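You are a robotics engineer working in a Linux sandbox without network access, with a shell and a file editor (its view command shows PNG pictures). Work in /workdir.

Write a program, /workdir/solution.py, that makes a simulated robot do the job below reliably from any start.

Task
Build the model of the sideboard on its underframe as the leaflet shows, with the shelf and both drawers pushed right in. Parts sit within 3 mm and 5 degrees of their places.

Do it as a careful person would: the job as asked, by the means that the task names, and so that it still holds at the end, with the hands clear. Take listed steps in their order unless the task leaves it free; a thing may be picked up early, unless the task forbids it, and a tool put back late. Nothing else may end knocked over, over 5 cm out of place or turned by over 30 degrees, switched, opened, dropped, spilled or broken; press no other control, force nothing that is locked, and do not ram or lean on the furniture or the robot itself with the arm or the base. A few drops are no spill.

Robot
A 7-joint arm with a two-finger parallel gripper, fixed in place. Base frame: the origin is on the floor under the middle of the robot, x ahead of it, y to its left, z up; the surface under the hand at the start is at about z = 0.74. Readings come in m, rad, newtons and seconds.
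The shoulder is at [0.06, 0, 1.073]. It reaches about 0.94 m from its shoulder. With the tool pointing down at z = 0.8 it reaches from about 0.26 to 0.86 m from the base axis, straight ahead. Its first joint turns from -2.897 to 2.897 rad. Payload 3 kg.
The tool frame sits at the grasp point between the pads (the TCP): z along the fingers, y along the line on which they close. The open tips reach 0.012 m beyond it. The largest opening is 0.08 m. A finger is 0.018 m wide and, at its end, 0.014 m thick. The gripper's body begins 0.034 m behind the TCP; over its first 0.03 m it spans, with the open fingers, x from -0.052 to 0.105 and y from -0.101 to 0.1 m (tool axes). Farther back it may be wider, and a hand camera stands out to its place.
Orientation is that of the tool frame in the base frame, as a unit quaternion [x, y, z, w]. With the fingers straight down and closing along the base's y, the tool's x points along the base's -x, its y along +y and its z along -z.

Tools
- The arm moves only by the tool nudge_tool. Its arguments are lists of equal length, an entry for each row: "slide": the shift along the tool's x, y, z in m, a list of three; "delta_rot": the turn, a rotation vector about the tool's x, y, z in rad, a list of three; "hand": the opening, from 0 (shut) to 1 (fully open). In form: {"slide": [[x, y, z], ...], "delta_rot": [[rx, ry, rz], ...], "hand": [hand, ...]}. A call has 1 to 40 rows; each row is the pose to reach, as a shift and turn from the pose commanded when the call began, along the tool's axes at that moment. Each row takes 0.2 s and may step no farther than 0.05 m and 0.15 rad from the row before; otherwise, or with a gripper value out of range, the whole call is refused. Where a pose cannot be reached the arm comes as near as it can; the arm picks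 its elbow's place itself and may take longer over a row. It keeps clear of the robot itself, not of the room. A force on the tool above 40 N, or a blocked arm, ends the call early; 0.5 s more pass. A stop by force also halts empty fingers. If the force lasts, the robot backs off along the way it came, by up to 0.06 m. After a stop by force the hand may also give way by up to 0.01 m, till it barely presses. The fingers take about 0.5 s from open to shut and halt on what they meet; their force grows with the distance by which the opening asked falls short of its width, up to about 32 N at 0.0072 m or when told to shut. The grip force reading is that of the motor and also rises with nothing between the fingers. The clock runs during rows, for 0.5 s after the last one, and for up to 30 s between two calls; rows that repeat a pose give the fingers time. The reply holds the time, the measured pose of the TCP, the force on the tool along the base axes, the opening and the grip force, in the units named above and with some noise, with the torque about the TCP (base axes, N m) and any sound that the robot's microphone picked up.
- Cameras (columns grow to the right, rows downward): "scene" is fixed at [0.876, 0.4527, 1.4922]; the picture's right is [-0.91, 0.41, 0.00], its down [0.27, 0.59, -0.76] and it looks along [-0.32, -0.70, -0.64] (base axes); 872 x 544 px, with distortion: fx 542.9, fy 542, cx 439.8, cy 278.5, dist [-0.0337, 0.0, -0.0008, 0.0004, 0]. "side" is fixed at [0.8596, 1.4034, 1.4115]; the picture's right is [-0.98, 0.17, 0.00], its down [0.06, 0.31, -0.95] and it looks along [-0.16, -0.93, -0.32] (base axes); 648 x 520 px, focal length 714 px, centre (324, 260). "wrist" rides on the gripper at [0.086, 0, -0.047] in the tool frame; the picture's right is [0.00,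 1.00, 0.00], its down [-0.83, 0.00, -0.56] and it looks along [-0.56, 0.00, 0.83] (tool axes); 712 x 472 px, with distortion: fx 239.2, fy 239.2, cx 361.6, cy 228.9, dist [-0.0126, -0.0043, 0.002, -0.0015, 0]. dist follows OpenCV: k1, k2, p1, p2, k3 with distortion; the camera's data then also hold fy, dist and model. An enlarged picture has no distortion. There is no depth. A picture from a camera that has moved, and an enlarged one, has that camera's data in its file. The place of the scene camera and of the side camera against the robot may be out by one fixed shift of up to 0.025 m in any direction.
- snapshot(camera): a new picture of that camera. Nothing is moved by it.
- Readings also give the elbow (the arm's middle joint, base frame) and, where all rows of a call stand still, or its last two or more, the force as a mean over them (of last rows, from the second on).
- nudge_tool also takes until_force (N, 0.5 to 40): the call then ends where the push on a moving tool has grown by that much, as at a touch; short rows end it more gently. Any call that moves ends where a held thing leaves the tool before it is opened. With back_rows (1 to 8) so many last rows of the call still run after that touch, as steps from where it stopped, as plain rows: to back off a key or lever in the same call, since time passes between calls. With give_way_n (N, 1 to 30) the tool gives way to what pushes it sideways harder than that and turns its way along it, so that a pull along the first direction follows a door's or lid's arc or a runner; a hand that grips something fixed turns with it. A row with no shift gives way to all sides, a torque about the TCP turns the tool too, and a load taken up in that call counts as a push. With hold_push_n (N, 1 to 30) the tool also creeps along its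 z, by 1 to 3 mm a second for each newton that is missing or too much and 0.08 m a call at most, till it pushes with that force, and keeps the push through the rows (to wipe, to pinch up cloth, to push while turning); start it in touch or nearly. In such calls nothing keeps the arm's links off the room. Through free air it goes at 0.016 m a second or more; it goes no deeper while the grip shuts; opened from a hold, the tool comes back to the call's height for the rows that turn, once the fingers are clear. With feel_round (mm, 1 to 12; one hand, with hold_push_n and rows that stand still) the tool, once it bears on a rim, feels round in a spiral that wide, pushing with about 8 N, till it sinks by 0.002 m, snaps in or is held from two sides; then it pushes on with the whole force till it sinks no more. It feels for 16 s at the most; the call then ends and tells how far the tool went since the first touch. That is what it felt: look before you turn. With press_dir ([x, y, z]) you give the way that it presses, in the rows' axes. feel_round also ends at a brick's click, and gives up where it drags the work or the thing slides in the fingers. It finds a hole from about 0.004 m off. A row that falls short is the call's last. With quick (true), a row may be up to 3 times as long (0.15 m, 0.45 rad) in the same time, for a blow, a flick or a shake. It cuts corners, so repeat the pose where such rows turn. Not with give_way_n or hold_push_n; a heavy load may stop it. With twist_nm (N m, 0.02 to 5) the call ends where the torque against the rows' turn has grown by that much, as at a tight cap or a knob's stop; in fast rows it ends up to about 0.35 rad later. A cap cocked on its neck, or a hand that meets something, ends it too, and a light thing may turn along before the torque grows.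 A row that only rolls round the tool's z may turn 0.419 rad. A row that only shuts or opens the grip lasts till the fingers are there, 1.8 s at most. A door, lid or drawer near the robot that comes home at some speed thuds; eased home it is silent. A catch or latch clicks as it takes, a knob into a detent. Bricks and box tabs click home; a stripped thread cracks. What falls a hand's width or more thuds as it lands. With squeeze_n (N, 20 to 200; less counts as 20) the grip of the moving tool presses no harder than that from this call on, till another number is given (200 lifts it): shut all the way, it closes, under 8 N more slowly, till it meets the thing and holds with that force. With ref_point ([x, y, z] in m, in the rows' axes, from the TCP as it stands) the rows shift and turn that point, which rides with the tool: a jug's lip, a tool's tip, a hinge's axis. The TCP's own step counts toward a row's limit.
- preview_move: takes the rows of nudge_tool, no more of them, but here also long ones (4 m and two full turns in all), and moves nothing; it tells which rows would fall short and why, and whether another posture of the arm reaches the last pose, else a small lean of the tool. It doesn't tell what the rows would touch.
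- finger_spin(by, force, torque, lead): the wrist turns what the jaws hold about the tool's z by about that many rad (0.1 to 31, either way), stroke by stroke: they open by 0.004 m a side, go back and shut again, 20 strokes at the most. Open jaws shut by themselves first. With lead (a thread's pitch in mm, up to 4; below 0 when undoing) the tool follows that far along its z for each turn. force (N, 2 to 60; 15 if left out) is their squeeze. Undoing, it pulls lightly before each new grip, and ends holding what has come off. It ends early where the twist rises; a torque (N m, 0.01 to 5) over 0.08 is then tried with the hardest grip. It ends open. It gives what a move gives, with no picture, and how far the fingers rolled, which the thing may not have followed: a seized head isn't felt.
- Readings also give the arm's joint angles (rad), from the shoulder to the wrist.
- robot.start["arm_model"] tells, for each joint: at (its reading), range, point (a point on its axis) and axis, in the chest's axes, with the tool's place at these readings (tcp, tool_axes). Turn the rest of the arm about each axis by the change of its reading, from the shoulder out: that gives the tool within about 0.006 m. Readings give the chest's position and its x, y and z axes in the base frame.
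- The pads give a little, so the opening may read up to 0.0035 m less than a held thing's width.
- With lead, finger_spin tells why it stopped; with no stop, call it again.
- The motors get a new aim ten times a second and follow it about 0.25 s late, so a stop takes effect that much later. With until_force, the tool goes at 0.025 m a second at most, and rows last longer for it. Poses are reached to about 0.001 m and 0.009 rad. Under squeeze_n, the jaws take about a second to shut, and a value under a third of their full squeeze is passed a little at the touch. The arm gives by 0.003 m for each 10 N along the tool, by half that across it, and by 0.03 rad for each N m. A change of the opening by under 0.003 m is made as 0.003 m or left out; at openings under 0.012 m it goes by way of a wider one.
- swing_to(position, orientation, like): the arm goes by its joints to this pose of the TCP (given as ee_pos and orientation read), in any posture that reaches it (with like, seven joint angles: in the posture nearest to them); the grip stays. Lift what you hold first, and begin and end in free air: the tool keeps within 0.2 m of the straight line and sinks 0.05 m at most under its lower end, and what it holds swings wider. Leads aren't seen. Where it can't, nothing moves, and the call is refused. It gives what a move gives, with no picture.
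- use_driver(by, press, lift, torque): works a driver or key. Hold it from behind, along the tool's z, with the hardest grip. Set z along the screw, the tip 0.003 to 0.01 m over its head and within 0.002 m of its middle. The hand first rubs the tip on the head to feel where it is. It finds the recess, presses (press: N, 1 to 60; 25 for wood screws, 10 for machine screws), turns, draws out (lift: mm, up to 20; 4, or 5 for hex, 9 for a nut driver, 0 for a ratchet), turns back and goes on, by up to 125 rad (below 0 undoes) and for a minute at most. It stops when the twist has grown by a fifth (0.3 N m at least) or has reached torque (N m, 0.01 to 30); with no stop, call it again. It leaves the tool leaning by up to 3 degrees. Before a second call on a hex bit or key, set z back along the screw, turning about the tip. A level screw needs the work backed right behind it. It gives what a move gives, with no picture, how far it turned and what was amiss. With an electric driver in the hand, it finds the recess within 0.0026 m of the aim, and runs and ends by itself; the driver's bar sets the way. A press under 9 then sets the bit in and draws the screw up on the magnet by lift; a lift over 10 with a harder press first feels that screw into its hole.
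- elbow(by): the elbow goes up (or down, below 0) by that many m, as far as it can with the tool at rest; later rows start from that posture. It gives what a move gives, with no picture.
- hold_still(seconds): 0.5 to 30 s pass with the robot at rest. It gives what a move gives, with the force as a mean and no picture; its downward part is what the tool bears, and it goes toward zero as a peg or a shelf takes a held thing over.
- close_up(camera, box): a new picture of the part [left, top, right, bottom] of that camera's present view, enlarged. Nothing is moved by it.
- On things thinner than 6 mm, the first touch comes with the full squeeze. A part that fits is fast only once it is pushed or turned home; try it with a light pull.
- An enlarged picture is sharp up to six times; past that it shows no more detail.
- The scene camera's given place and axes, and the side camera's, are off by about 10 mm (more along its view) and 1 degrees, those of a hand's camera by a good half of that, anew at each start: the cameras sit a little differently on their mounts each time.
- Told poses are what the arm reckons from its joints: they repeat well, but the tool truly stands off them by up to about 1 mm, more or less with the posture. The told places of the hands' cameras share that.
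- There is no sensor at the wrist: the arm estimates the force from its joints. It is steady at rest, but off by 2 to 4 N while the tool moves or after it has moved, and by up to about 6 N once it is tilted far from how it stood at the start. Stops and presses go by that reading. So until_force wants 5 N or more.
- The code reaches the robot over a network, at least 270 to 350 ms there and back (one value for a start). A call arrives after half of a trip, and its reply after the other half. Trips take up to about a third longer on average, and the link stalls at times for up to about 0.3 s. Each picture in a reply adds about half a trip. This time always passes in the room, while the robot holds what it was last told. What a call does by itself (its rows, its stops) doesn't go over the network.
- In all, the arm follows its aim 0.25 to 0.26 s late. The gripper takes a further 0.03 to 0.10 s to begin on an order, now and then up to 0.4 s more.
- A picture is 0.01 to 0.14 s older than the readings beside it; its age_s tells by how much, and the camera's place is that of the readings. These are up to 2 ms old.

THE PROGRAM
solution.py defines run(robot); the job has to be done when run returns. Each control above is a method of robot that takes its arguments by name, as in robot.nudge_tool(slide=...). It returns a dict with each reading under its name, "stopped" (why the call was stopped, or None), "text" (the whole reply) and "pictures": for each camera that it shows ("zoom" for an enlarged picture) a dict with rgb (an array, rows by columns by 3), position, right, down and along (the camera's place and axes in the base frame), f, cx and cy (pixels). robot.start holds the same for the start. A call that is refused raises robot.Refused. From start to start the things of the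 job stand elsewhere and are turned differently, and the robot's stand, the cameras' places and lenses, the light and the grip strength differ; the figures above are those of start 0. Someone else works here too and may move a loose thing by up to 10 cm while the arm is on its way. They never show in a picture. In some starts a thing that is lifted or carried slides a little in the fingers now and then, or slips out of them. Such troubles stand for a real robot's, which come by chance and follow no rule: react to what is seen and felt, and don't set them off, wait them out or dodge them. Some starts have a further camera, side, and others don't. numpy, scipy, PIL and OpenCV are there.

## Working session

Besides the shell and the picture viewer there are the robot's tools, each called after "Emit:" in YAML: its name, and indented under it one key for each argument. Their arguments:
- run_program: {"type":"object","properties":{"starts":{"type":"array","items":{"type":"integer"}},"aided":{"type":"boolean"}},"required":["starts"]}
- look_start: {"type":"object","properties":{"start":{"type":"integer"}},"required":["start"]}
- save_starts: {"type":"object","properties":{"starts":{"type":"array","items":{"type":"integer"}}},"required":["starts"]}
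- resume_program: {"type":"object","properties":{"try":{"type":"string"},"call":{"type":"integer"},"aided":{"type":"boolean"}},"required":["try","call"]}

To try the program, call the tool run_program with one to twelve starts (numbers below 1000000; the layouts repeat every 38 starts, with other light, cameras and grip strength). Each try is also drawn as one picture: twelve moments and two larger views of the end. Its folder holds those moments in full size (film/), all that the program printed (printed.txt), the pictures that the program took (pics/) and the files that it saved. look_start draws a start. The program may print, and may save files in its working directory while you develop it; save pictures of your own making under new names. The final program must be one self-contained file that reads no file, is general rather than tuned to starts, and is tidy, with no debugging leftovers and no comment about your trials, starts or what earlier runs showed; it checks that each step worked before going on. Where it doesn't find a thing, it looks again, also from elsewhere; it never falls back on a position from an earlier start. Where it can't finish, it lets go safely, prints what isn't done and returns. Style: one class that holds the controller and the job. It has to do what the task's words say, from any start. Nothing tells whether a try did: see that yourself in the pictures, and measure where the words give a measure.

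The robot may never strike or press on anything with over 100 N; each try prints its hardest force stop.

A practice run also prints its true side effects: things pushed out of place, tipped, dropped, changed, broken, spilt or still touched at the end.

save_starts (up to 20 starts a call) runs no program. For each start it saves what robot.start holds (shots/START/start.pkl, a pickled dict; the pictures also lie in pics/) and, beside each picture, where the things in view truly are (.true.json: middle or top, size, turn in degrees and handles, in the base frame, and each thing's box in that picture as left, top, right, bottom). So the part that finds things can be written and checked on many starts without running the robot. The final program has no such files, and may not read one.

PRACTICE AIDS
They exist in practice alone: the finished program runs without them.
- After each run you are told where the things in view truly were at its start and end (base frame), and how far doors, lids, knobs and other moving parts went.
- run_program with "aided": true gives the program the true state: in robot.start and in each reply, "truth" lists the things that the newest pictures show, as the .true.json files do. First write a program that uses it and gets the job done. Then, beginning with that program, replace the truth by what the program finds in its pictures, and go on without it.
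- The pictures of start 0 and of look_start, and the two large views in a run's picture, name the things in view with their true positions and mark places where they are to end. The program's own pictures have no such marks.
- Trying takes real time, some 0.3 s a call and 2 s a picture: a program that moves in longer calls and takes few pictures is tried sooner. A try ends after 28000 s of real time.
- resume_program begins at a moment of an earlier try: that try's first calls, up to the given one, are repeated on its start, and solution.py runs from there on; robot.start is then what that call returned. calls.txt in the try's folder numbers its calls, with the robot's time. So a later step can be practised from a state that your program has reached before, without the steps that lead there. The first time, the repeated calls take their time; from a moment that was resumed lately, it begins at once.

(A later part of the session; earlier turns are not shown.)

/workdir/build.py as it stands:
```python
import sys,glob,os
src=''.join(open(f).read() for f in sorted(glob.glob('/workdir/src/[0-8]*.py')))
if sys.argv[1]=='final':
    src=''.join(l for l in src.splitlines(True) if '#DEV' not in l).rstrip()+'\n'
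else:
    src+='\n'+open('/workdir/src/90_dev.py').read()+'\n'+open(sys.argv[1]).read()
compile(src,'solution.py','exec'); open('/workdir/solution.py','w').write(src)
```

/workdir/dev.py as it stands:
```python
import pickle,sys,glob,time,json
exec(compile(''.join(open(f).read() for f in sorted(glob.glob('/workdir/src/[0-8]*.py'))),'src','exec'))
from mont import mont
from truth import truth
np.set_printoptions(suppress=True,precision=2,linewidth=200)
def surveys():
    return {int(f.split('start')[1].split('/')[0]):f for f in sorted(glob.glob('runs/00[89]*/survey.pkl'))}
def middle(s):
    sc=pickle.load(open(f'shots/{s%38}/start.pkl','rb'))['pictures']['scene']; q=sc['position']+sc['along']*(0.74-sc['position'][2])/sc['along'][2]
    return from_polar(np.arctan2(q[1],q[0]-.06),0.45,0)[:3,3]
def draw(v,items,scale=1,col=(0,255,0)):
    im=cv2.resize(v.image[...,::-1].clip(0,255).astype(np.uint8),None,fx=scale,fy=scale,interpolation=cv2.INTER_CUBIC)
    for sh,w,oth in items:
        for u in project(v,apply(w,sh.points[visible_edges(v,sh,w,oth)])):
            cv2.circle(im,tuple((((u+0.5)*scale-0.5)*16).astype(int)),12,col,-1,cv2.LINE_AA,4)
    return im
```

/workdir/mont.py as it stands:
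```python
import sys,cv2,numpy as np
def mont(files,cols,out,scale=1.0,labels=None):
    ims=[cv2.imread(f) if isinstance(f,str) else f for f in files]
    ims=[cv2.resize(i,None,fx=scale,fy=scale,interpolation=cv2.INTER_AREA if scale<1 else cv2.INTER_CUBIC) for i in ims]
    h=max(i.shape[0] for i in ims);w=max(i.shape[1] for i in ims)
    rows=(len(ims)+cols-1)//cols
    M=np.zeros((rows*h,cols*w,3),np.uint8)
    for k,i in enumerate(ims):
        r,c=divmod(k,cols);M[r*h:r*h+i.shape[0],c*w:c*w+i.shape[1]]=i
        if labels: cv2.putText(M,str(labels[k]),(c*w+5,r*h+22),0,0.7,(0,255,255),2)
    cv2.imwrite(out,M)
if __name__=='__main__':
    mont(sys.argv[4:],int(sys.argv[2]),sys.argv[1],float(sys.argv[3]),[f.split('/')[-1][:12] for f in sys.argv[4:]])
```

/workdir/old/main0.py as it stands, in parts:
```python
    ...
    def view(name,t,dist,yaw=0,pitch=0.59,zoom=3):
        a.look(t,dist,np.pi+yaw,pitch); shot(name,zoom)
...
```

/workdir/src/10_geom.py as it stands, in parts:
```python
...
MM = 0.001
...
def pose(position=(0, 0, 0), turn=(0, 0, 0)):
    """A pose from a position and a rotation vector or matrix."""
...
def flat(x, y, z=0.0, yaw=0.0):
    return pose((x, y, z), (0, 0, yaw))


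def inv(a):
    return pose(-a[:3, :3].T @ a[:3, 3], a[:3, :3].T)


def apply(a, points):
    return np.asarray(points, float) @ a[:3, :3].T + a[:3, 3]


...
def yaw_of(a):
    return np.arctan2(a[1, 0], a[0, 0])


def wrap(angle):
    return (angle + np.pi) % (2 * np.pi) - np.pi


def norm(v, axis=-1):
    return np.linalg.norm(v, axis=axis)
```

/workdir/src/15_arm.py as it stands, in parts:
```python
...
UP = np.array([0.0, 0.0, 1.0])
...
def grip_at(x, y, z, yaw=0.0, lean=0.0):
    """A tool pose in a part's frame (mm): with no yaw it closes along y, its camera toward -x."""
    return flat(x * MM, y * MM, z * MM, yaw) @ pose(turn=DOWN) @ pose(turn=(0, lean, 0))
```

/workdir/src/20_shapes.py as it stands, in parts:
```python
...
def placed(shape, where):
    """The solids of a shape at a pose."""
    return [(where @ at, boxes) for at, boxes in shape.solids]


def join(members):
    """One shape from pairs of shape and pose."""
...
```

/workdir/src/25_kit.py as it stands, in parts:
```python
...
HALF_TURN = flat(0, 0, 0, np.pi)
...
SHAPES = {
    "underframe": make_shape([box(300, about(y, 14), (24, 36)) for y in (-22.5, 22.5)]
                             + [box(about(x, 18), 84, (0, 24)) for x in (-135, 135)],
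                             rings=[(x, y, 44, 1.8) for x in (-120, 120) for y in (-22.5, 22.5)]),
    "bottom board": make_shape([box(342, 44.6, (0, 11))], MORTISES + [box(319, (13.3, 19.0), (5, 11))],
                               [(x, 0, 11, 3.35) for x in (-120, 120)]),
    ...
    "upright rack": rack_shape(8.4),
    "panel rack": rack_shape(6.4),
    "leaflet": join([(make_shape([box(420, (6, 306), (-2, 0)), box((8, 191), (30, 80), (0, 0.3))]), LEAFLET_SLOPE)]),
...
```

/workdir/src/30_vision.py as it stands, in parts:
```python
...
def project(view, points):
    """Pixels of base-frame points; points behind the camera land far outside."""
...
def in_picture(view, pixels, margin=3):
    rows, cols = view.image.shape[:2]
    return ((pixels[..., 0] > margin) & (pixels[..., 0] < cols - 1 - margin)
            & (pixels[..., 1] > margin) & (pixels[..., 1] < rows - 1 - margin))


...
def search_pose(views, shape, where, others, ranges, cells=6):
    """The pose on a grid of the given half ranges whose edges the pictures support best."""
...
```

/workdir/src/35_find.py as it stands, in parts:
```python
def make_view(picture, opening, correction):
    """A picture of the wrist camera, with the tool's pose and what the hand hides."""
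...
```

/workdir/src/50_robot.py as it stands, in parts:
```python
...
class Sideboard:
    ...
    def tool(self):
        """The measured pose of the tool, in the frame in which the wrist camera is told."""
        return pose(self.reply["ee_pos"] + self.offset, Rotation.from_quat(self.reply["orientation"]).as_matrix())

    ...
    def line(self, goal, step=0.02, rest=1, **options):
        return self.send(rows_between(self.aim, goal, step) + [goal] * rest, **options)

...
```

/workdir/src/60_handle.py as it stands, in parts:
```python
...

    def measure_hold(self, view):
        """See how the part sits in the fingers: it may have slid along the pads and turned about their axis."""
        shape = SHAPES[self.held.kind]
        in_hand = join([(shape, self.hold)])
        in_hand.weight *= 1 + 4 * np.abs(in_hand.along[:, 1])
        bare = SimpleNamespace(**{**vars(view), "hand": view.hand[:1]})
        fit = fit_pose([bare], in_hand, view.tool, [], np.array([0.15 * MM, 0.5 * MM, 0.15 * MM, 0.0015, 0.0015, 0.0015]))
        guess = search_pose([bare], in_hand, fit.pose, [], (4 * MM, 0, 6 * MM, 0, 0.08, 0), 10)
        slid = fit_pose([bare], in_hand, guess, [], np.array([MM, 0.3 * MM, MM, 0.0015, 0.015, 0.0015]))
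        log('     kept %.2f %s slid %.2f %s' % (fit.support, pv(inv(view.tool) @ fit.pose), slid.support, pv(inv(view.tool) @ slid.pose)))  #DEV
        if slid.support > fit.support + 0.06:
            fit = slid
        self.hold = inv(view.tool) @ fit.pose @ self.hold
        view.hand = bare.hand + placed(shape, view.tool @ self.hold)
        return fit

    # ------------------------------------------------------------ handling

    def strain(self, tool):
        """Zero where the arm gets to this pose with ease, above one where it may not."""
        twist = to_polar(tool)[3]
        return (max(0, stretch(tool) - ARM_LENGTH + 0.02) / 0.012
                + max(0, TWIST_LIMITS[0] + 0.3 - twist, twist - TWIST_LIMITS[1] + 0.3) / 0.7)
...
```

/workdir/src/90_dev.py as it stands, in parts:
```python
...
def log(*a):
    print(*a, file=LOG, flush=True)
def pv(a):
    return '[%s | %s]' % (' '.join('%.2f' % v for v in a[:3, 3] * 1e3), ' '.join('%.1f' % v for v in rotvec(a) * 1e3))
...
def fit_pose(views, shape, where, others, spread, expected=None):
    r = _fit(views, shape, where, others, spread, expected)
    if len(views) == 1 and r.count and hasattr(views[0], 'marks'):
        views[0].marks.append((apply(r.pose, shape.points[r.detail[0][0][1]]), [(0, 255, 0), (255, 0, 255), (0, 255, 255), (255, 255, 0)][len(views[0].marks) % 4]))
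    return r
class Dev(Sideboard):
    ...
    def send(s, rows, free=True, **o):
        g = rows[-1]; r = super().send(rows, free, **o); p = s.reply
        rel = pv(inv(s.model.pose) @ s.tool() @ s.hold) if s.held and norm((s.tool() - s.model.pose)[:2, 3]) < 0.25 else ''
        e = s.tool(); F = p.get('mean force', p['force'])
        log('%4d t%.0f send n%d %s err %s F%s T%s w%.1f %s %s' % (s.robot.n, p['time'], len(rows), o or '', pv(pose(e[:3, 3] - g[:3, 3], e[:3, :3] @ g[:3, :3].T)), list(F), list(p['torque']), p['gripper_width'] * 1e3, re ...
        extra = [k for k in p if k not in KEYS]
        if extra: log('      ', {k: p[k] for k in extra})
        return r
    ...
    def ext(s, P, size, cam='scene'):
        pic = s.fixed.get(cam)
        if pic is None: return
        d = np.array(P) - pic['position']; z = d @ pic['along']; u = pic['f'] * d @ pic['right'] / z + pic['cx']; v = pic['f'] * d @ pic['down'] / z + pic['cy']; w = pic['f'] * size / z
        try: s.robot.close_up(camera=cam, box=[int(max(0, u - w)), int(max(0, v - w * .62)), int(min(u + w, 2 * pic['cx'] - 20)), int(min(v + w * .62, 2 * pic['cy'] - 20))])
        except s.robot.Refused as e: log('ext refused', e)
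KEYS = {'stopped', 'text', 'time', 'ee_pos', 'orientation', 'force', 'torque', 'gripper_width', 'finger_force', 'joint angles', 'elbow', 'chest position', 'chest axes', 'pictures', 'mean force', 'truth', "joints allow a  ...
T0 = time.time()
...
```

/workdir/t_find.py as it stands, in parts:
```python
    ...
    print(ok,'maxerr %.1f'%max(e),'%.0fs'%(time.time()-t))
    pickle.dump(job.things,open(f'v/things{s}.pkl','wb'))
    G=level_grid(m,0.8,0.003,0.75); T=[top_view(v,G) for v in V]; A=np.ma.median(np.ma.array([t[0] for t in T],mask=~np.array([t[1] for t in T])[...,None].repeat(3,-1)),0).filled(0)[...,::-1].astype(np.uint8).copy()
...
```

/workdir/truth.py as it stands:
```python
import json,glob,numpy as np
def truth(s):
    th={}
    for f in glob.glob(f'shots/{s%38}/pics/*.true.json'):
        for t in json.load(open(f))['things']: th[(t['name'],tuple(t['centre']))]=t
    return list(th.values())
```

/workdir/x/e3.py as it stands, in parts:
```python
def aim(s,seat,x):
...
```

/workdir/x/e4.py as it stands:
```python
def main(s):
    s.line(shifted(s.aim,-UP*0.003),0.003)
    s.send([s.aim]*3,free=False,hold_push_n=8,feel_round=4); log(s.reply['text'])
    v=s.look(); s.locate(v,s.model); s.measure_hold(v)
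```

```bash
cd /workdir; grep -v "measure bottom\|look f\|hold sup" runs/015_start1/log.txt | sed 's/ T\[[^]]*\]//; s/doubt.*//' | cut -c1-200
```

```text
resumed /workdir/runs/011_start1/ck0047.pkl
  49 t122 send n26  err [-0.42 0.02 0.42 | -0.0 -2.0 0.3] F[0.63, -0.71, -1.22] w15.8  
     measure upright rack+ sup 0.72 n1394 d [0.47 -0.73 -0.72 | -0.9 -0.6 2.5] 
     measure grooved upright sup 0.66 n292 d [-0.12 -0.11 -0.29 | -0.9 1.7 0.2] 
  51 t124 send n3  err [-0.29 -0.15 0.84 | 1.8 -3.3 -2.4] F[-0.2, 0.2, 1.2] w15.8  
  52 t127 send n12 {'until_force': 9} err [0.01 0.25 0.47 | 1.8 -3.3 -2.4] F[1.0, 0.2, 0.8] w15.8  
  53 t128 send n1  err [0.01 0.34 0.64 | -2.2 4.1 -3.6] F[0.75, -0.26, 1.03] w6.5  
  54 t130 send n5  err [0.01 -0.06 0.74 | -2.2 4.1 -3.6] F[0.8, 0.8, -1.9] w5.7  
  56 t140 send n43  err [1.71 0.26 10.95 | -3.9 -0.6 1.1] F[-7.0, 0.7, 33.4] w5.7 [11.15 1.79 65.45 | 6.1 0.6 -3140.5] 
     kept 0.42 [0.02 0.08 0.18 | -2.4 0.8 3.8] slid 0.51 [2.83 0.05 8.05 | -1.4 26.5 4.9]
     measure underframe+ sup 0.95 n1359 d [-0.37 0.32 -0.41 | 1.6 1.6 0.0] 
slots [ -0.03 -22.62  36.41] [ 0.19 22.93 36.29]
CK 57 held real 43
TRIAL wig (0, 0)
  58 t143 send n6  err [-0.02 -0.08 3.64 | 3.0 7.6 4.3] F[0.5, 0.5, 3.4] w5.8 [10.78 -0.69 58.16 | -5.3 -11.7 -3137.3] stopped in row 6: the force on the tool passed its limit at 40 N (the readings ar
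       {'stops so far': '1, the hardest at 40 N', 'stopped in row 6': 'the force on the tool passed its limit at 40 N (the readings are from after the stop); the commanded pose is now the measured one
     kept 0.47 [0.01 -0.27 0.23 | 1.6 -0.5 0.6] slid 0.60 [1.19 -0.40 5.69 | 0.4 -58.9 -0.5]
     measure underframe+ sup 0.95 n1372 d [-0.34 0.22 0.37 | 1.7 0.2 0.3] 
slots [ -0.05 -22.63  36.44] [ 0.19 22.95 36.29]
  60 t145 send n2  err [0.32 -0.14 0.58 | 1.4 -3.6 -0.4] F[1.1, -0.1, 0.1] w5.8 [0.10 0.84 51.44 | 1.8 -68.5 3135.2] 
       {'stops so far': '1, the hardest at 40 N'}
  61 t154 send n38  err [-0.00 0.15 -0.22 | 1.4 -1.6 -0.4] F[1.4, 1.3, 1.1] w5.7 [-0.21 0.33 45.84 | 1.9 -65.4 3135.3] 
       {'stops so far': '1, the hardest at 40 N'}
  62 t157 send n14  err [-0.30 0.27 0.02 | -3.8 0.2 -0.5] F[-0.2, -0.1, -0.4] w5.7 [0.15 -0.16 43.69 | -6.0 0.7 3136.0] 
       {'stops so far': '1, the hardest at 40 N'}
RESULT z 7.3
  63 t160 send n7  err [-0.80 0.27 -0.38 | -3.9 2.2 -2.5] F[0.4, 0.1, -2.9] w5.7 [0.10 -0.76 58.30 | -6.0 3.8 3134.0] 
       {'stops so far': '1, the hardest at 40 N'}
TRIAL wig (1.5, 0)
  64 t162 send n7  err [-0.42 -0.21 -0.70 | 4.2 4.5 4.3] F[-1.4, -0.9, 0.5] w5.7 [10.77 -0.85 53.82 | -7.0 -6.7 -3137.3] 
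       {'stops so far': '1, the hardest at 40 N'}
     kept 0.52 [0.20 0.19 -0.04 | -10.8 2.9 -4.4] slid 0.86 [-2.90 0.51 5.88 | -13.2 28.2 -1.5]
     measure underframe+ sup 0.92 n1349 d [-2.15 -0.88 -0.37 | -3.8 -0.1 -0.8] 
slots [  0.02 -22.52  36.51] [ 0.02 22.56 36.42]
  66 t164 send n2  err [0.18 0.10 -0.01 | -2.3 5.0 4.6] F[-1.0, -0.5, -0.7] w5.7 [1.62 -0.33 50.94 | 3.0 54.6 -3136.4] 
       {'stops so far': '1, the hardest at 40 N'}
  67 t172 send n38  err [0.67 0.29 0.19 | -0.0 1.1 -1.3] F[1.3, 0.0, -0.5] w5.7 [1.27 0.59 46.35 | -0.0 -61.1 3139.7] 
       {'stops so far': '1, the hardest at 40 N'}
  68 t176 send n14  err [0.65 0.08 -0.38 | 5.0 -2.8 -1.7] F[-1.7, -0.1, -0.7] w5.7 [0.98 0.99 43.39 | 7.6 -4.8 3140.0] 
       {'stops so far': '1, the hardest at 40 N'}
RESULT z 6.9
  69 t178 send n7  err [-0.05 0.08 -0.08 | 5.0 -2.8 -1.7] F[1.0, -0.5, -1.5] w5.7 [0.92 0.33 58.69 | 7.6 -4.8 3140.0] 
       {'stops so far': '1, the hardest at 40 N'}
TRIAL wig (0, 1.5)
  70 t180 send n6  err [-0.48 -0.14 -0.60 | 5.0 -2.8 -1.6] F[1.6, 0.7, -1.3] w5.7 [10.61 -0.18 53.91 | 7.6 -4.8 3140.0] 
       {'stops so far': '1, the hardest at 40 N'}
     kept 0.70 [-0.38 0.01 0.03 | -7.3 3.5 -3.0] slid 0.82 [0.49 -0.06 -0.26 | -9.6 26.4 -5.8]
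     measure underframe+ sup 0.94 n1350 d [0.34 -1.77 0.23 | -1.3 0.2 3.6] 
slots [  0.07 -22.57  36.38] [-0.06 22.71 36.4 ]
  72 t182 send n2  err [0.15 -0.16 -0.00 | -3.5 -1.6 -4.1] F[0.5, -2.7, 0.1] w5.7 [0.54 1.86 50.90 | -5.6 -65.1 3139.8] 
       {'stops so far': '1, the hardest at 40 N'}
  73 t191 send n38  err [-0.16 0.33 0.40 | 0.3 -1.4 4.0] F[1.3, 0.7, -0.9] w5.7 [-0.37 1.58 46.50 | -0.5 65.0 -3134.0] 
       {'stops so far': '1, the hardest at 40 N'}
  74 t194 send n14  err [0.14 0.20 0.06 | 3.6 -3.3 5.6] F[0.2, -0.1, 0.1] w5.7 [-0.53 2.08 43.75 | -5.3 5.5 -3133.1] 
       {'stops so far': '1, the hardest at 40 N'}
RESULT z 7.4
  75 t196 send n7  err [0.14 0.30 0.46 | 1.4 2.6 3.5] F[0.1, 0.1, -1.3] w5.7 [-0.47 1.49 59.16 | -2.5 -4.0 -3135.2] 
       {'stops so far': '1, the hardest at 40 N'}
TRIAL wig (-1.2, -1.2)
  76 t198 send n6  err [0.23 -0.11 0.07 | 1.6 2.5 -1.7] F[-0.4, -0.3, 0.2] w5.7 [10.95 -0.03 54.58 | 2.6 3.8 3139.9] 
       {'stops so far': '1, the hardest at 40 N'}
     kept 0.81 [-0.24 0.11 0.14 | 1.2 6.5 -3.5] slid 0.84 [-0.44 0.20 0.30 | 1.7 11.6 -6.1]
     measure underframe+ sup 0.94 n1376 d [0.39 1.47 -0.04 | 0.1 0.4 6.9] 
slots [  0.06 -22.52  36.47] [-0.07 22.67 36.42]
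  78 t200 send n2  err [-0.25 -0.13 0.31 | 0.4 -2.8 -1.4] F[1.2, -1.5, 0.1] w5.7 [-1.11 -1.09 51.27 | -0.4 67.2 -3139.5] 
       {'stops so far': '1, the hardest at 40 N'}
  79 t209 send n38  err [0.25 0.06 -0.29 | 0.3 -0.8 -1.4] F[-0.2, 1.3, -1.3] w5.7 [-1.27 -0.79 45.86 | -0.5 64.1 -3139.5] 
       {'stops so far': '1, the hardest at 40 N'}
  80 t213 send n14  err [-0.05 0.69 -0.24 | -4.2 -4.9 -1.9] F[0.7, 0.2, 0.2] w5.7 [-1.44 -0.66 43.50 | 7.0 7.3 -3140.7] 
       {'stops so far': '1, the hardest at 40 N'}
RESULT z 7.1
  81 t215 send n7  err [-0.05 0.09 0.06 | -4.3 -2.9 0.1] F[0.4, -0.1, -3.4] w5.7 [-0.87 -0.89 58.81 | 7.0 4.1 -3138.7] 
       {'stops so far': '1, the hardest at 40 N'}
TRIAL feel (0, 0)
  82 t217 send n7  err [0.29 -0.27 0.03 | 3.6 1.3 0.9] F[0.6, -0.7, 0.6] w5.7 [10.91 0.16 54.53 | -5.8 -1.7 -3140.7] 
       {'stops so far': '1, the hardest at 40 N'}
     kept 0.82 [-0.23 0.13 0.16 | 1.3 2.9 -3.8] slid 0.82 [-0.38 0.22 0.29 | 2.0 4.7 -6.3]
     measure underframe+ sup 0.94 n1381 d [-0.96 -0.83 0.02 | 0.2 -0.6 -1.1] 
slots [  0.02 -22.55  36.43] [-0.01 22.68 36.41]
  84 t219 send n2  err [0.05 0.01 0.06 | 2.6 4.4 5.1] F[0.3, -1.5, -0.4] w5.7 [-0.30 -0.33 49.49 | -4.5 -6.7 -3135.8] 
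       {'stops so far': '1, the hardest at 40 N'}
  85 t221 send n4  err [0.14 -0.39 0.06 | 0.9 2.3 -4.9] F[0.4, -0.5, 0.8] w5.7 [0.29 -0.05 45.48 | 1.6 3.6 3137.3] 
       {'stops so far': '1, the hardest at 40 N'}
RESULT z 9.1
  86 t223 send n7  err [-0.07 0.14 -0.35 | 2.8 2.2 -4.5] F[0.0, -0.4, -2.8] w5.7 [-0.44 -0.19 60.08 | 4.7 3.4 3137.4] 
       {'stops so far': '1, the hardest at 40 N'}
TRIAL feel (1.5, 0)
  87 t225 send n7  err [-0.14 0.01 -0.00 | 2.9 2.4 -4.2] F[2.1, -0.9, -1.1] w5.7 [10.67 -0.37 54.50 | 4.7 3.4 3137.4] 
       {'stops so far': '1, the hardest at 40 N'}
     kept 0.83 [-0.02 0.08 0.09 | 0.0 0.7 -1.5] slid 0.83 [-0.05 0.12 0.12 | 0.3 1.5 -2.5]
     measure underframe+ sup 0.93 n1380 d [-0.07 0.04 0.09 | -0.0 0.6 0.2] 
slots [  0.03 -22.53  36.53] [-0.01 22.56 36.45]
  89 t227 send n2  err [0.08 0.52 0.21 | 2.2 3.1 -1.8] F[1.1, -1.4, -0.9] w5.7 [0.75 -0.17 49.70 | 3.7 4.6 3140.7] 
       {'stops so far': '1, the hardest at 40 N'}
  90 t229 send n4  err [-0.22 0.31 0.61 | 2.2 3.1 -1.8] F[0.8, -0.4, -0.5] w5.7 [0.94 -0.49 46.10 | 3.7 4.6 3140.7] 
       {'stops so far': '1, the hardest at 40 N'}
RESULT z 9.6
  91 t231 send n7  err [0.19 -0.31 -0.13 | 2.1 2.9 -3.7] F[-0.2, -0.6, -2.8] w5.7 [1.53 -0.10 60.40 | 3.8 4.6 3138.7] 
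       {'stops so far': '1, the hardest at 40 N'}
TRIAL feel (0, 1.5)
  92 t233 send n7  err [0.04 -0.29 0.02 | 2.2 3.1 -2.9] F[-0.6, 0.0, 0.4] w5.7 [11.05 -0.28 54.52 | 3.8 4.6 3138.7] 
       {'stops so far': '1, the hardest at 40 N'}
     kept 0.81 [-0.02 0.02 0.00 | -0.2 0.7 -0.8] slid 0.80 [-0.04 -0.01 0.01 | -0.1 1.0 -0.2]
     measure underframe+ sup 0.93 n1376 d [0.04 -0.13 -0.11 | -0.1 -0.3 -0.0] 
slots [  0.01 -22.51  36.54] [ 0.02 22.53 36.44]
  94 t235 send n2  err [-0.28 0.11 0.21 | 0.8 -4.3 0.1] F[0.3, 0.0, -0.3] w5.7 [-0.17 1.68 49.70 | 0.9 -6.9 3141.6] 
       {'stops so far': '1, the hardest at 40 N'}
  95 t237 send n4  err [-0.49 -0.50 0.21 | 2.7 -0.3 0.1] F[-0.3, -0.2, 0.5] w5.7 [0.20 1.04 45.70 | 4.3 -0.7 3141.6] 
       {'stops so far': '1, the hardest at 40 N'}
RESULT z 9.2
  96 t239 send n7  err [0.04 0.43 -0.21 | 0.7 -4.3 0.1] F[-0.6, 0.4, -3.4] w5.7 [-0.47 2.01 60.30 | 0.9 -6.9 3141.6] 
       {'stops so far': '1, the hardest at 40 N'}
TRIAL feel (-1.2, -1.2)
  97 t242 send n7  err [0.37 0.17 0.12 | -1.3 1.6 -0.1] F[0.9, -1.3, 0.4] w5.7 [10.97 0.21 54.62 | -1.9 2.6 3141.5] 
       {'stops so far': '1, the hardest at 40 N'}
     kept 0.80 [-0.02 -0.03 -0.00 | -0.1 0.1 0.7] slid 0.83 [0.70 -0.09 -0.42 | -0.8 10.7 0.1]
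     measure underframe+ sup 0.94 n1374 d [-0.10 0.29 0.06 | 1.4 -0.1 0.4] 
slots [  0.01 -22.59  36.37] [ 0.02 22.82 36.37]
  99 t244 send n2  err [0.33 -0.29 -0.05 | -1.2 3.1 -1.0] F[0.7, 0.2, -0.7] w5.7 [-0.77 -1.10 49.32 | -1.6 5.0 3140.4] 
       {'stops so far': '1, the hardest at 40 N'}
 100 t245 send n3  err [0.52 -0.30 0.35 | 0.9 -0.8 -1.0] F[0.9, 0.7, 1.1] w5.7 [-0.94 -0.49 45.72 | 1.4 -1.4 3140.5] 
       {'stops so far': '1, the hardest at 40 N'}
RESULT z 9.3
 101 t247 send n7  err [0.19 0.02 0.03 | -1.2 3.2 -1.0] F[0.5, -1.7, -2.5] w5.7 [-1.09 -1.15 60.42 | -1.6 5.0 3140.4] 
       {'stops so far': '1, the hardest at 40 N'}
END real 276
```

```bash
cd /workdir; python3 mont.py v/b.png 2 1 runs/015_start1/fit00{57,65,83}.jpg; ls runs/015_start1/ runs/015_start1/film | tr '\n' ' '; sed -i "s/KEYS = {'stopped',/KEYS = {'stops so far', 'stopped',/" src/90_dev.py
```

```text
runs/015_start1/: calls.txt ck0057.pkl film film.png fit0050.jpg fit0057.jpg fit0059.jpg fit0065.jpg fit0071.jpg fit0077.jpg fit0083.jpg fit0088.jpg fit0093.jpg fit0098.jpg log.txt pics printed.txt solution.py  runs/015_start1/film: 00_114s.png 01_120s.png 02_136s.png 03_143s.png 04_154s.png 05_162s.png 06_182s.png 07_194s.png 08_209s.png 09_221s.png 10_247s.png 11_248s.png 
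```

View /workdir/v/b.png

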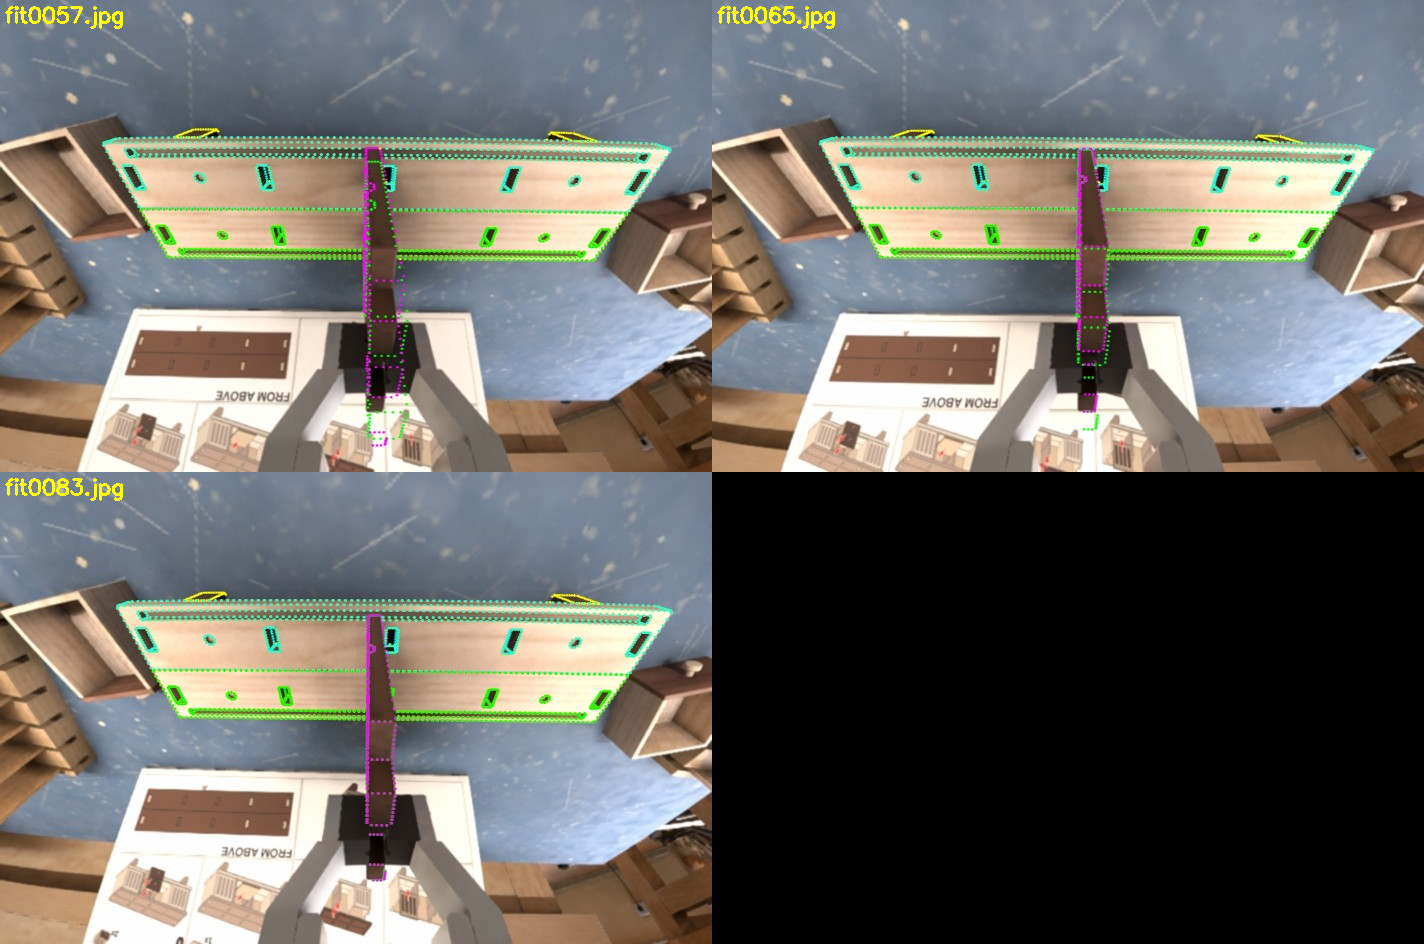

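```bash
cd /workdir; python3 - <<'E'
p='src/60_handle.py'; s=open(p).read()
a=s.index("    def measure_hold"); b=s.index("    # ------------------------------------------------------------ handling")
s=s[:a]+'''    def measure_hold(self, view):
        """See how the part sits in the fingers: it may have slid along the pads and turned about their axis."""
        shape = SHAPES[self.held.kind]
        in_hand = join([(shape, self.hold)])
        in_hand.weight *= 1 + 4 * np.abs(in_hand.along[:, 1])
        bare = SimpleNamespace(**{**vars(view), "hand": view.hand[:1]})
        fit = fit_pose([bare], in_hand, view.tool, [], np.array([0.2 * MM, 0.5 * MM, 0.2 * MM, 0.0015, 0.002, 0.0015]))
        least = fit.support + 0.06
        log('     kept %.2f %s' % (fit.support, pv(inv(view.tool) @ fit.pose)))  #DEV
        slides = [pose(-view.tool[2, :3] * (1, 0, 1) * sink * MM, (0, turn, 0)) for sink in (0, 8, 16, 24) for turn in (0, -0.14, 0.14)]
        for slide in slides[:1 if fit.support > 0.78 else None]:
            slid = view.tool @ slide
            for share in (1, 0.4):
                slid = search_pose([bare], in_hand, slid, [], np.array([5 * MM, 0, 5 * MM, 0, 0.08, 0]) * share, 7)
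            slid = fit_pose([bare], in_hand, slid, [], np.array([2 * MM, 0.3 * MM, 2 * MM, 0.0015, 0.03, 0.0015]))
            if slid.support > least and slid.count > 40:
                fit, least = slid, slid.support
        self.hold = inv(view.tool) @ fit.pose @ self.hold
        view.hand = bare.hand + placed(shape, view.tool @ self.hold)
        return fit

'''+s[b:]
open(p,'w').write(s)
E
sed -n '1,10p' x/e3.py > x/e4.py; cat >> x/e4.py <<'E'
def main(s):
    s.hold=inv(grip_at(0,0,82.5,-np.pi/2))
    seat=flat(0,0,0.0365,np.pi); rng=np.random.default_rng(1)
    for k in range(32):
        if k%4==0: T=aim(s,seat,0)
        if k==0: s.ext(s.aim[:3,3]-UP*0.05,0.07); 
        G=lambda dx,dy,z:T@pose((dx*MM,dy*MM,z*MM))@HALF_TURN@inv(s.hold)
        o=rng.uniform(-1.1,1.1,2)*((1,0) if k%2 else (0,1))
        s.send([G(*o,13),G(*o,12),G(*o,12)]); a=inv(T)@s.tool()@s.hold
        s.line(G(*o,8),0.002,free=False); b=inv(T)@s.tool()@s.hold
        log('TAP %s hover %s yaw %.1f after %s F %.1f'%(o,a[:3,3]*1e3,wrap(yaw_of(a)-np.pi)*1e3,b[:3,3]*1e3,s.reply['force'][2]))
        s.send([G(*o,12.5)]*2)
E
python3 build.py x/e4.py
```

```text
(no output)
```

Emit:
resume_program:
  try: "013_start1"
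  call: 79

```text
start 1: the program ran to its end; ended at 331 s after 113 calls; force stops 0; side effects: model upright is still touched; picture: runs/016_start1/film.png
truly, at the start (base frame, m): model underframe middle [0.552, -0.007, 0.762], turned -87.0 degrees; bottom board middle [0.41, 0.226, 0.746], turned -92.0 degrees; top board middle [0.34, 0.195, 0.746], turned -90.0 degrees; bottom board middle [0.42, -0.233, 0.746], turned 86.0 degrees; top board middle [0.315, -0.184, 0.745], turned 83.0 degrees; upright middle [0.555, 0.395, 0.801], turned 174.0 degrees; upright middle [0.59, 0.391, 0.801], turned 174.0 degrees; grooved upright middle [0.485, 0.402, 0.801], turned 174.0 degrees; grooved upright middle [0.52, 0.398, 0.801], turned 174.0 degrees; upright middle [0.625, 0.388, 0.801], turned 174.0 degrees; wide back panel middle [0.603, -0.383, 0.795], turned -101.0 degrees; narrow back panel middle [0.637, -0.389, 0.795], turned -101.0 degrees; narrow back panel middle [0.672, -0.396, 0.795], turned -101.0 degrees; wide back panel middle [0.706, -0.403, 0.795], turned -101.0 degrees; striped model door middle [0.534, -0.37, 0.795], turned -101.0 degrees; striped model door middle [0.568, -0.376, 0.795], turned -101.0 degrees
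truly, at the end (base frame, m): model underframe middle [0.554, -0.006, 0.762], turned -87.0 degrees; bottom board middle [0.531, -0.007, 0.781], turned -87.0 degrees; top board middle [0.34, 0.195, 0.746], turned -90.0 degrees; bottom board middle [0.576, -0.005, 0.781], turned 93.0 degrees; top board middle [0.315, -0.184, 0.745], turned 83.0 degrees; upright middle [0.555, 0.395, 0.801], turned 174.0 degrees; upright middle [0.59, 0.391, 0.801], turned 174.0 degrees; grooved upright middle [0.554, -0.007, 0.843], turned -86.0 degrees; grooved upright middle [0.52, 0.398, 0.801], turned 174.0 degrees; upright middle [0.625, 0.388, 0.801], turned 174.0 degrees; wide back panel middle [0.603, -0.383, 0.795], turned -101.0 degrees; narrow back panel middle [0.637, -0.389, 0.795], turned -101.0 degrees; narrow back panel middle [0.672, -0.396, 0.795], turned -101.0 degrees; wide back panel middle [0.706, -0.403, 0.795], turned -101.0 degrees; striped model door middle [0.534, -0.37, 0.795], turned -101.0 degrees; striped model door middle [0.568, -0.376, 0.795], turned -101.0 degrees
```

```bash
cd /workdir; grep "TAP\|slots\|hold sup\|underframe" runs/016_start1/log.txt | sed 's/ T\[[^]]*\]//; s/doubt.*//' | cut -c1-200; python3 mont.py v/b.png 1 1 runs/016_start1/pics/*zoom.png
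```

```text
     hold sup 0.66 n232 d(tool) [0.26 -0.01 0.04 | -2.8 6.7 1.3] 
     measure underframe+ sup 0.94 n1365 d [0.19 1.11 -0.07 | -4.9 0.7 0.3] 
slots [ -0.06 -22.52  36.5 ] [ 0.07 22.64 36.38]
TAP [0.   0.99] hover [-0.3   0.56 11.07] yaw 0.4 after [-0.32 -0.01  7.27] F 0.5
TAP [-0.78  0.  ] hover [-1.11  0.5  11.47] yaw 0.4 after [-0.38  0.36  7.67] F 0.2
TAP [-0.   -0.17] hover [-0.14 -0.15 11.47] yaw 0.4 after [-0.12  0.21  7.47] F -0.5
TAP [ 0.72 -0.  ] hover [ 0.77 -0.09 11.67] yaw 0.4 after [ 0.87 -0.21  6.77] F 0.1
     hold sup 0.63 n234 d(tool) [-0.22 0.03 0.07 | -1.3 1.2 1.8] 
     measure underframe+ sup 0.95 n1365 d [-0.20 0.46 0.12 | 0.3 0.2 -1.5] 
slots [ -0.01 -22.55  36.57] [ 0.06 22.62 36.42]
TAP [ 0.   -1.04] hover [ 0.01 -1.37 11.28] yaw -1.3 after [-0.05 -0.65  7.48] F 0.5
TAP [0.56 0.  ] hover [ 0.78 -0.01 11.48] yaw -3.3 after [ 0.75 -0.07  7.88] F -0.4
TAP [-0.    0.63] hover [ 0.65  0.01 11.58] yaw -1.3 after [0.51 0.4  7.48] F -0.1
TAP [-0.43 -0.  ] hover [-0.7   0.37 11.68] yaw -1.3 after [-0.3   0.24  7.28] F 0.2
     hold sup 0.72 n234 d(tool) [-0.39 0.25 0.14 | 2.7 1.9 1.6] 
     measure underframe+ sup 0.95 n1359 d [0.00 -0.00 0.00 | -1.4 0.1 0.2] 
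slots [ -0.01 -22.56  36.42] [ 0.05 22.69 36.42]
TAP [-0.   -0.21] hover [-0.11 -0.8  11.22] yaw 0.6 after [ 0.27 -0.62  7.52] F -0.2
TAP [-0.65 -0.  ] hover [-0.49 -0.48 10.92] yaw 0.6 after [-0.13 -0.7   7.32] F 0.9
TAP [ 0.   -0.48] hover [-0.19 -0.49 12.02] yaw 0.6 after [-0.1  -0.71  7.22] F 0.5
TAP [-0.03  0.  ] hover [-0.4  -0.69 11.02] yaw 0.6 after [-0.13 -0.7   7.62] F 0.8
     hold sup 0.70 n230 d(tool) [-0.12 0.03 0.07 | 0.8 1.5 0.2] 
     measure underframe+ sup 0.93 n1368 d [-0.08 -0.42 0.01 | 1.2 -0.2 0.1] 
slots [  0.07 -22.58  36.53] [-0.01 22.61 36.44]
TAP [0.   0.49] hover [ 0.03  0.12 11.67] yaw -2.7 after [ 0.13 -0.09  7.47] F 0.6
TAP [ 0.09 -0.  ] hover [ 0.12  0.02 11.97] yaw -2.7 after [ 0.03 -0.09  7.47] F 1.7
TAP [-0.    1.03] hover [-0.22  1.04 11.87] yaw -2.7 after [-0.03  1.11  7.57] F 0.0
TAP [ 0.04 -0.  ] hover [ 0.11  0.08 11.78] yaw 5.4 after [0.06 0.33 7.98] F 0.3
     hold sup 0.70 n230 d(tool) [-0.00 0.00 0.01 | 0.2 0.5 -0.0] 
     measure underframe+ sup 0.94 n1366 d [0.03 0.10 -0.16 | 0.2 0.2 0.3] 
slots [  0.09 -22.62  36.45] [-0.14 22.69 36.4 ]
TAP [0.   0.61] hover [ 0.16  0.36 11.93] yaw 3.9 after [0.45 0.13 7.33] F 0.1
TAP [0.25 0.  ] hover [ 0.17  0.56 12.13] yaw 3.9 after [0.29 0.24 7.63] F -0.2
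TAP [-0.    0.06] hover [ 0.35  0.15 11.93] yaw 3.9 after [0.05 0.05 7.23] F 1.0
TAP [-0.09 -0.  ] hover [-0.15  0.18 11.53] yaw 3.9 after [-0.06 -0.14  7.83] F 0.2
     hold sup 0.69 n231 d(tool) [-0.07 -0.01 0.00 | 0.0 -0.1 0.3] 
     measure underframe+ sup 0.94 n1366 d [-0.04 -0.07 0.21 | 0.2 0.2 0.2] 
slots [  0.1  -22.58  36.5 ] [-0.25 22.69 36.4 ]
TAP [0.   0.78] hover [ 0.45  0.73 11.5 ] yaw 0.7 after [-0.06  0.45  8.1 ] F -0.9
TAP [ 0.2 -0. ] hover [-0.09  0.07 11.7 ] yaw 0.7 after [0.04 0.35 7.4 ] F -0.3
TAP [0.   0.02] hover [-0.07  0.26 11.8 ] yaw 0.7 after [0.03 0.25 7.8 ] F -0.5
TAP [0.02 0.  ] hover [-0.17  0.27 11.8 ] yaw 0.7 after [0.02 0.05 7.8 ] F 0.1
     hold sup 0.69 n230 d(tool) [0.02 -0.00 -0.01 | 0.1 -0.3 0.0] 
     measure underframe+ sup 0.93 n1366 d [-0.08 -0.11 -0.06 | -0.3 -0.0 0.1] 
slots [  0.11 -22.57  36.53] [-0.24 22.61 36.43]
TAP [-0.   0.7] hover [ 0.5   1.22 11.67] yaw 0.5 after [0.2  1.13 7.87] F -0.2
TAP [0.4 0. ] hover [ 0.65  0.41 12.18] yaw 0.5 after [0.06 0.34 7.88] F -0.6
TAP [-0.    0.67] hover [ 0.01  1.35 12.17] yaw 0.5 after [0.31 1.06 7.57] F -0.2
TAP [-0.68 -0.  ] hover [-0.87 -0.   12.18] yaw 0.5 after [-0.17  0.52  7.88] F 0.6
     hold sup 0.70 n230 d(tool) [0.03 -0.01 -0.01 | 0.1 0.1 0.2] 
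     measure underframe+ sup 0.94 n1360 d [0.08 0.51 -0.04 | 0.6 -0.2 -0.1] 
slots [  0.05 -22.61  36.46] [-0.11 22.71 36.4 ]
TAP [0.   0.79] hover [ 0.02  0.89 12.38] yaw 2.6 after [0.15 1.05 8.97] F 5.4
TAP [ 0.83 -0.  ] hover [ 0.39  0.27 12.08] yaw 4.6 after [0.43 0.09 8.38] F 2.7
TAP [-0.   -1.08] hover [ 0.44 -0.73 11.98] yaw 2.6 after [-0.08 -0.61  7.68] F 0.9
TAP [0.32 0.  ] hover [ 0.52  0.87 11.88] yaw 2.6 after [0.01 0.31 7.38] F 0.8
```

View /workdir/v/b.png

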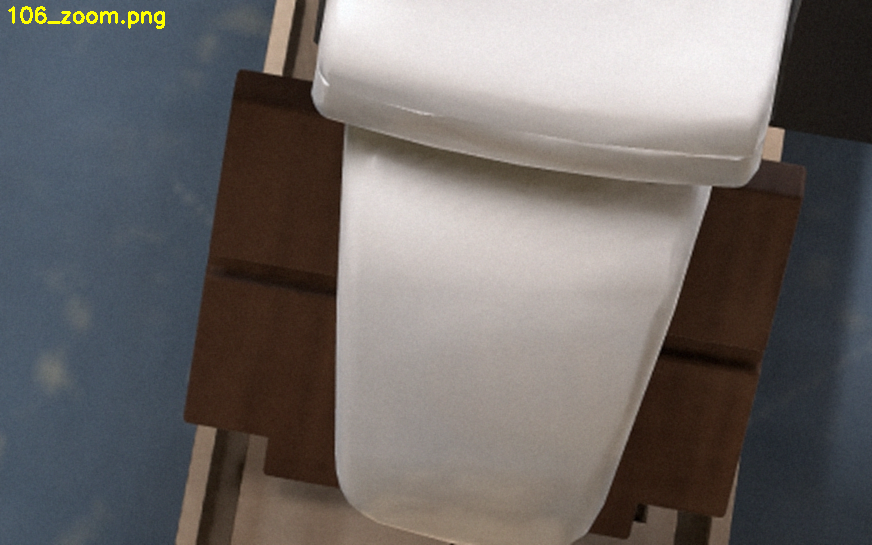

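```bash
cd /workdir; ls v | tr '\n' ' '; ls old; head -30 q.py; python3 -c "
import pickle; d=pickle.load(open('shots/0/start.pkl','rb')); print(d['arm_model'])
import json,glob; print(open(glob.glob('shots/0/pics/*scene*.true.json')[0]).read()[:700])"
```

```text
a.png b.png c.png l1 l2 things0.pkl things1.pkl things13.pkl things15.pkl things19.pkl things2.pkl things21.pkl things24.pkl things29.pkl things31.pkl things33.pkl things35.pkl things6.pkl things9.pkl top0.png top1.png top13.png top15.png top19.png top2.png top21.png top24.png top29.png top31.png top33.png top35.png top6.png top9.png calan.py
calan2.py
dim2.py
dim3.py
lib0.py
main0.py
p_survey.py
reach.py
st.py
tr.py
from dev import *
from scipy.optimize import minimize
C=pickle.load(open('cals.pkl','rb')); S=surveys(); ims=[]
for s,y0 in ((33,-88.5),(1,-90),(29,-88),(0,-139)):
    V=[make_view(d['pic'],0.08,C[s][0]) for d in pickle.load(open(S[s],'rb'))]
    u=[t for t in truth(s) if 'underframe' in t['name']][0]; c=np.array(u['centre'])
    def grid(p,X,Y):
        w=flat(c[0],c[1],0.74,p[1])@pose((0,p[0],0),(p[2],0,0)); return apply(w,np.stack([X,Y,0*X],-1)).astype(np.float32)
    X,Y=np.meshgrid(np.arange(-.13,.13,.004),np.arange(.03,.22,.004))
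    def cost(p,sig=1.5):
        G=grid(p,X,Y); A=[]
        for v in V:
            px=project(v,G); ok=in_picture(v,px)&(px[...,1]<310)
            if ok.mean()>0.25:
                g=np.log(sample(v.image,px).mean(-1)+10); g=cv2.GaussianBlur(g,(0,0),sig)-cv2.GaussianBlur(g,(0,0),6); A.append((g,ok))
        r=[(a[m&n]@b[m&n])/(norm(a[m&n])*norm(b[m&n])) for (a,m),(b,n) in itertools.combinations(A,2) if (m&n).sum()>400]
        return -np.mean(r) if len(r)>1 else 0
    b=min(([d,np.radians(y0+dy),np.radians(sl)] for d in np.arange(.12,.3,.015) for dy in(-4,0,4) for sl in (50,57,64,71)),key=cost)
    r=minimize(cost,b,args=(0.6,),method='Nelder-Mead'); p=r.x; print(s,r.fun,p[0],np.degrees(p[1:]))
    X,Y=np.meshgrid(np.arange(-.3,.3,.001),np.arange(.42,-.03,-.001)); G=grid(p,X,Y)
    T=[top_view(v,G) for v in V]; A=np.ma.median(np.ma.array([t[0] for t in T],mask=~np.array([t[1] for t in T])[...,None].repeat(3,-1)),0).filled(0)
    im=A[...,::-1].astype(np.uint8).copy()
    for k in range(0,600,50): cv2.line(im,(k,440),(k,450),(0,255,0))
    for k in range(20,450,50): cv2.line(im,(0,k),(10,k),(0,255,0))
    ims.append(im)
mont(ims,2,'v/a.png',1.0)
{'at': [0.21049, -0.52011, -1.00374, 2.43055, -0.49969, 1.06797, -0.46967], 'range': [[-2.86234, 2.86234], [-1.72788, 1.72788], [-2.86234, 2.86234], [0.10472, 3.03687], [-2.86234, 2.86234], [-0.57596, 3.12414], [-3.64774, 2.07694]], 'point': [[0.06, 0.0, 0.0], [0.06, 0.0, 0.0], [-0.0936, -0.0328, 0.2742], [-0.0414, -0.0928, 0.2962], [0.2717, -0.296, 0.174], [0.2717, -0.296, 0.174], [0.3501, -0.3357, 0.0669]], 'axis': [[0.0, 0.0, 1.0], [-0.209, 0.9779, 0.0], [-0.486, -0.1039, 0.8678], [0.6035, 0.6783, 0.4192], [0.7808, -0.396, -0.4833], [0.4522, 0.8919, -0.0003], [-0.0016, 0.0005, -1.0]], 'slides': [False, False, False, False,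 False, False, False], 'tcp': [0.3499, -0.3357, -0.0331], 'tool_axes': [[-1.0, -0.0005, 0.0016], [-0.0005, 1.0, 0.0005], [-0.0016, 0.0005, -1.0]]}
{"time_s": 0.0, "things": [{"name": "model underframe", "centre": [0.464, -0.271, 0.762], "size": [0.3, 0.084, 0.044], "yaw": 49.0, "tilt": 0, "foot_top_z": [0.74, 0.784], "box": [438, 238, 512, 349]}, {"name": "bottom board", "centre": [0.548, -0.023, 0.746], "size": [0.342, 0.045, 0.011], "yaw": -136.0, "tilt": 0, "foot_top_z": [0.74, 0.751], "box": [453, 324, 539, 490]}, {"name": "top board", "centre": [0.483, 0.018, 0.746], "size": [0.348, 0.045, 0.011], "yaw": -137.0, "tilt": 0, "foot_top_z": [0.74, 0.751], "box": [503, 327, 581, 498]}, {"name": "bottom board", "centre": [0.23, -0.359, 0.746], "size": [0.342, 0.045, 0.011], "yaw": 48.0, "tilt": 0, "foot_top_z": [0.74, 0.751], "box": [52
```

```bash
cd /workdir; ls v/l1 v/l2 | head -20; cat > q2.py <<'E'
from dev import *
C=pickle.load(open('cals.pkl','rb')); S=surveys(); ims=[]
for s in (1,33,6):
    V=[make_view(d['pic'],0.08,C[s][0]) for d in pickle.load(open(S[s],'rb'))]
    th=pickle.load(open(f'v/things{s}.pkl','rb')); r=[t for t in th if t.kind=='panel rack'][0]
    for v in V:
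        p=project(v,apply(r.pose,[[-0.06,0,0.06]]))[0]; e=apply(inv(r.pose),v.pose[:3,3])
        if in_picture(v,p,40) and norm(e)<0.55:
            im=cv2.getRectSubPix(v.image[...,::-1].clip(0,255).astype(np.uint8),(130,100),tuple(map(float,p))); im=cv2.resize(im,None,fx=2,fy=2,interpolation=cv2.INTER_CUBIC)
            cv2.putText(im,'%d x%.0f'%(s,e[0]*1e3),(2,14),0,0.5,(0,255,255)); ims.append(im)
mont(ims[:15],5,'v/a.png',1.0)
E
python3 q2.py; python3 -c "
import cv2
i=cv2.imread('runs/011_start1/fit0032.jpg'); cv2.imwrite('v/b.png',cv2.resize(cv2.rotate(i[90:300,520:712],cv2.ROTATE_90_COUNTERCLOCKWISE),None,fx=3,fy=3,interpolation=cv2.INTER_CUBIC))"
```

```text
v/l1
v/l2
```

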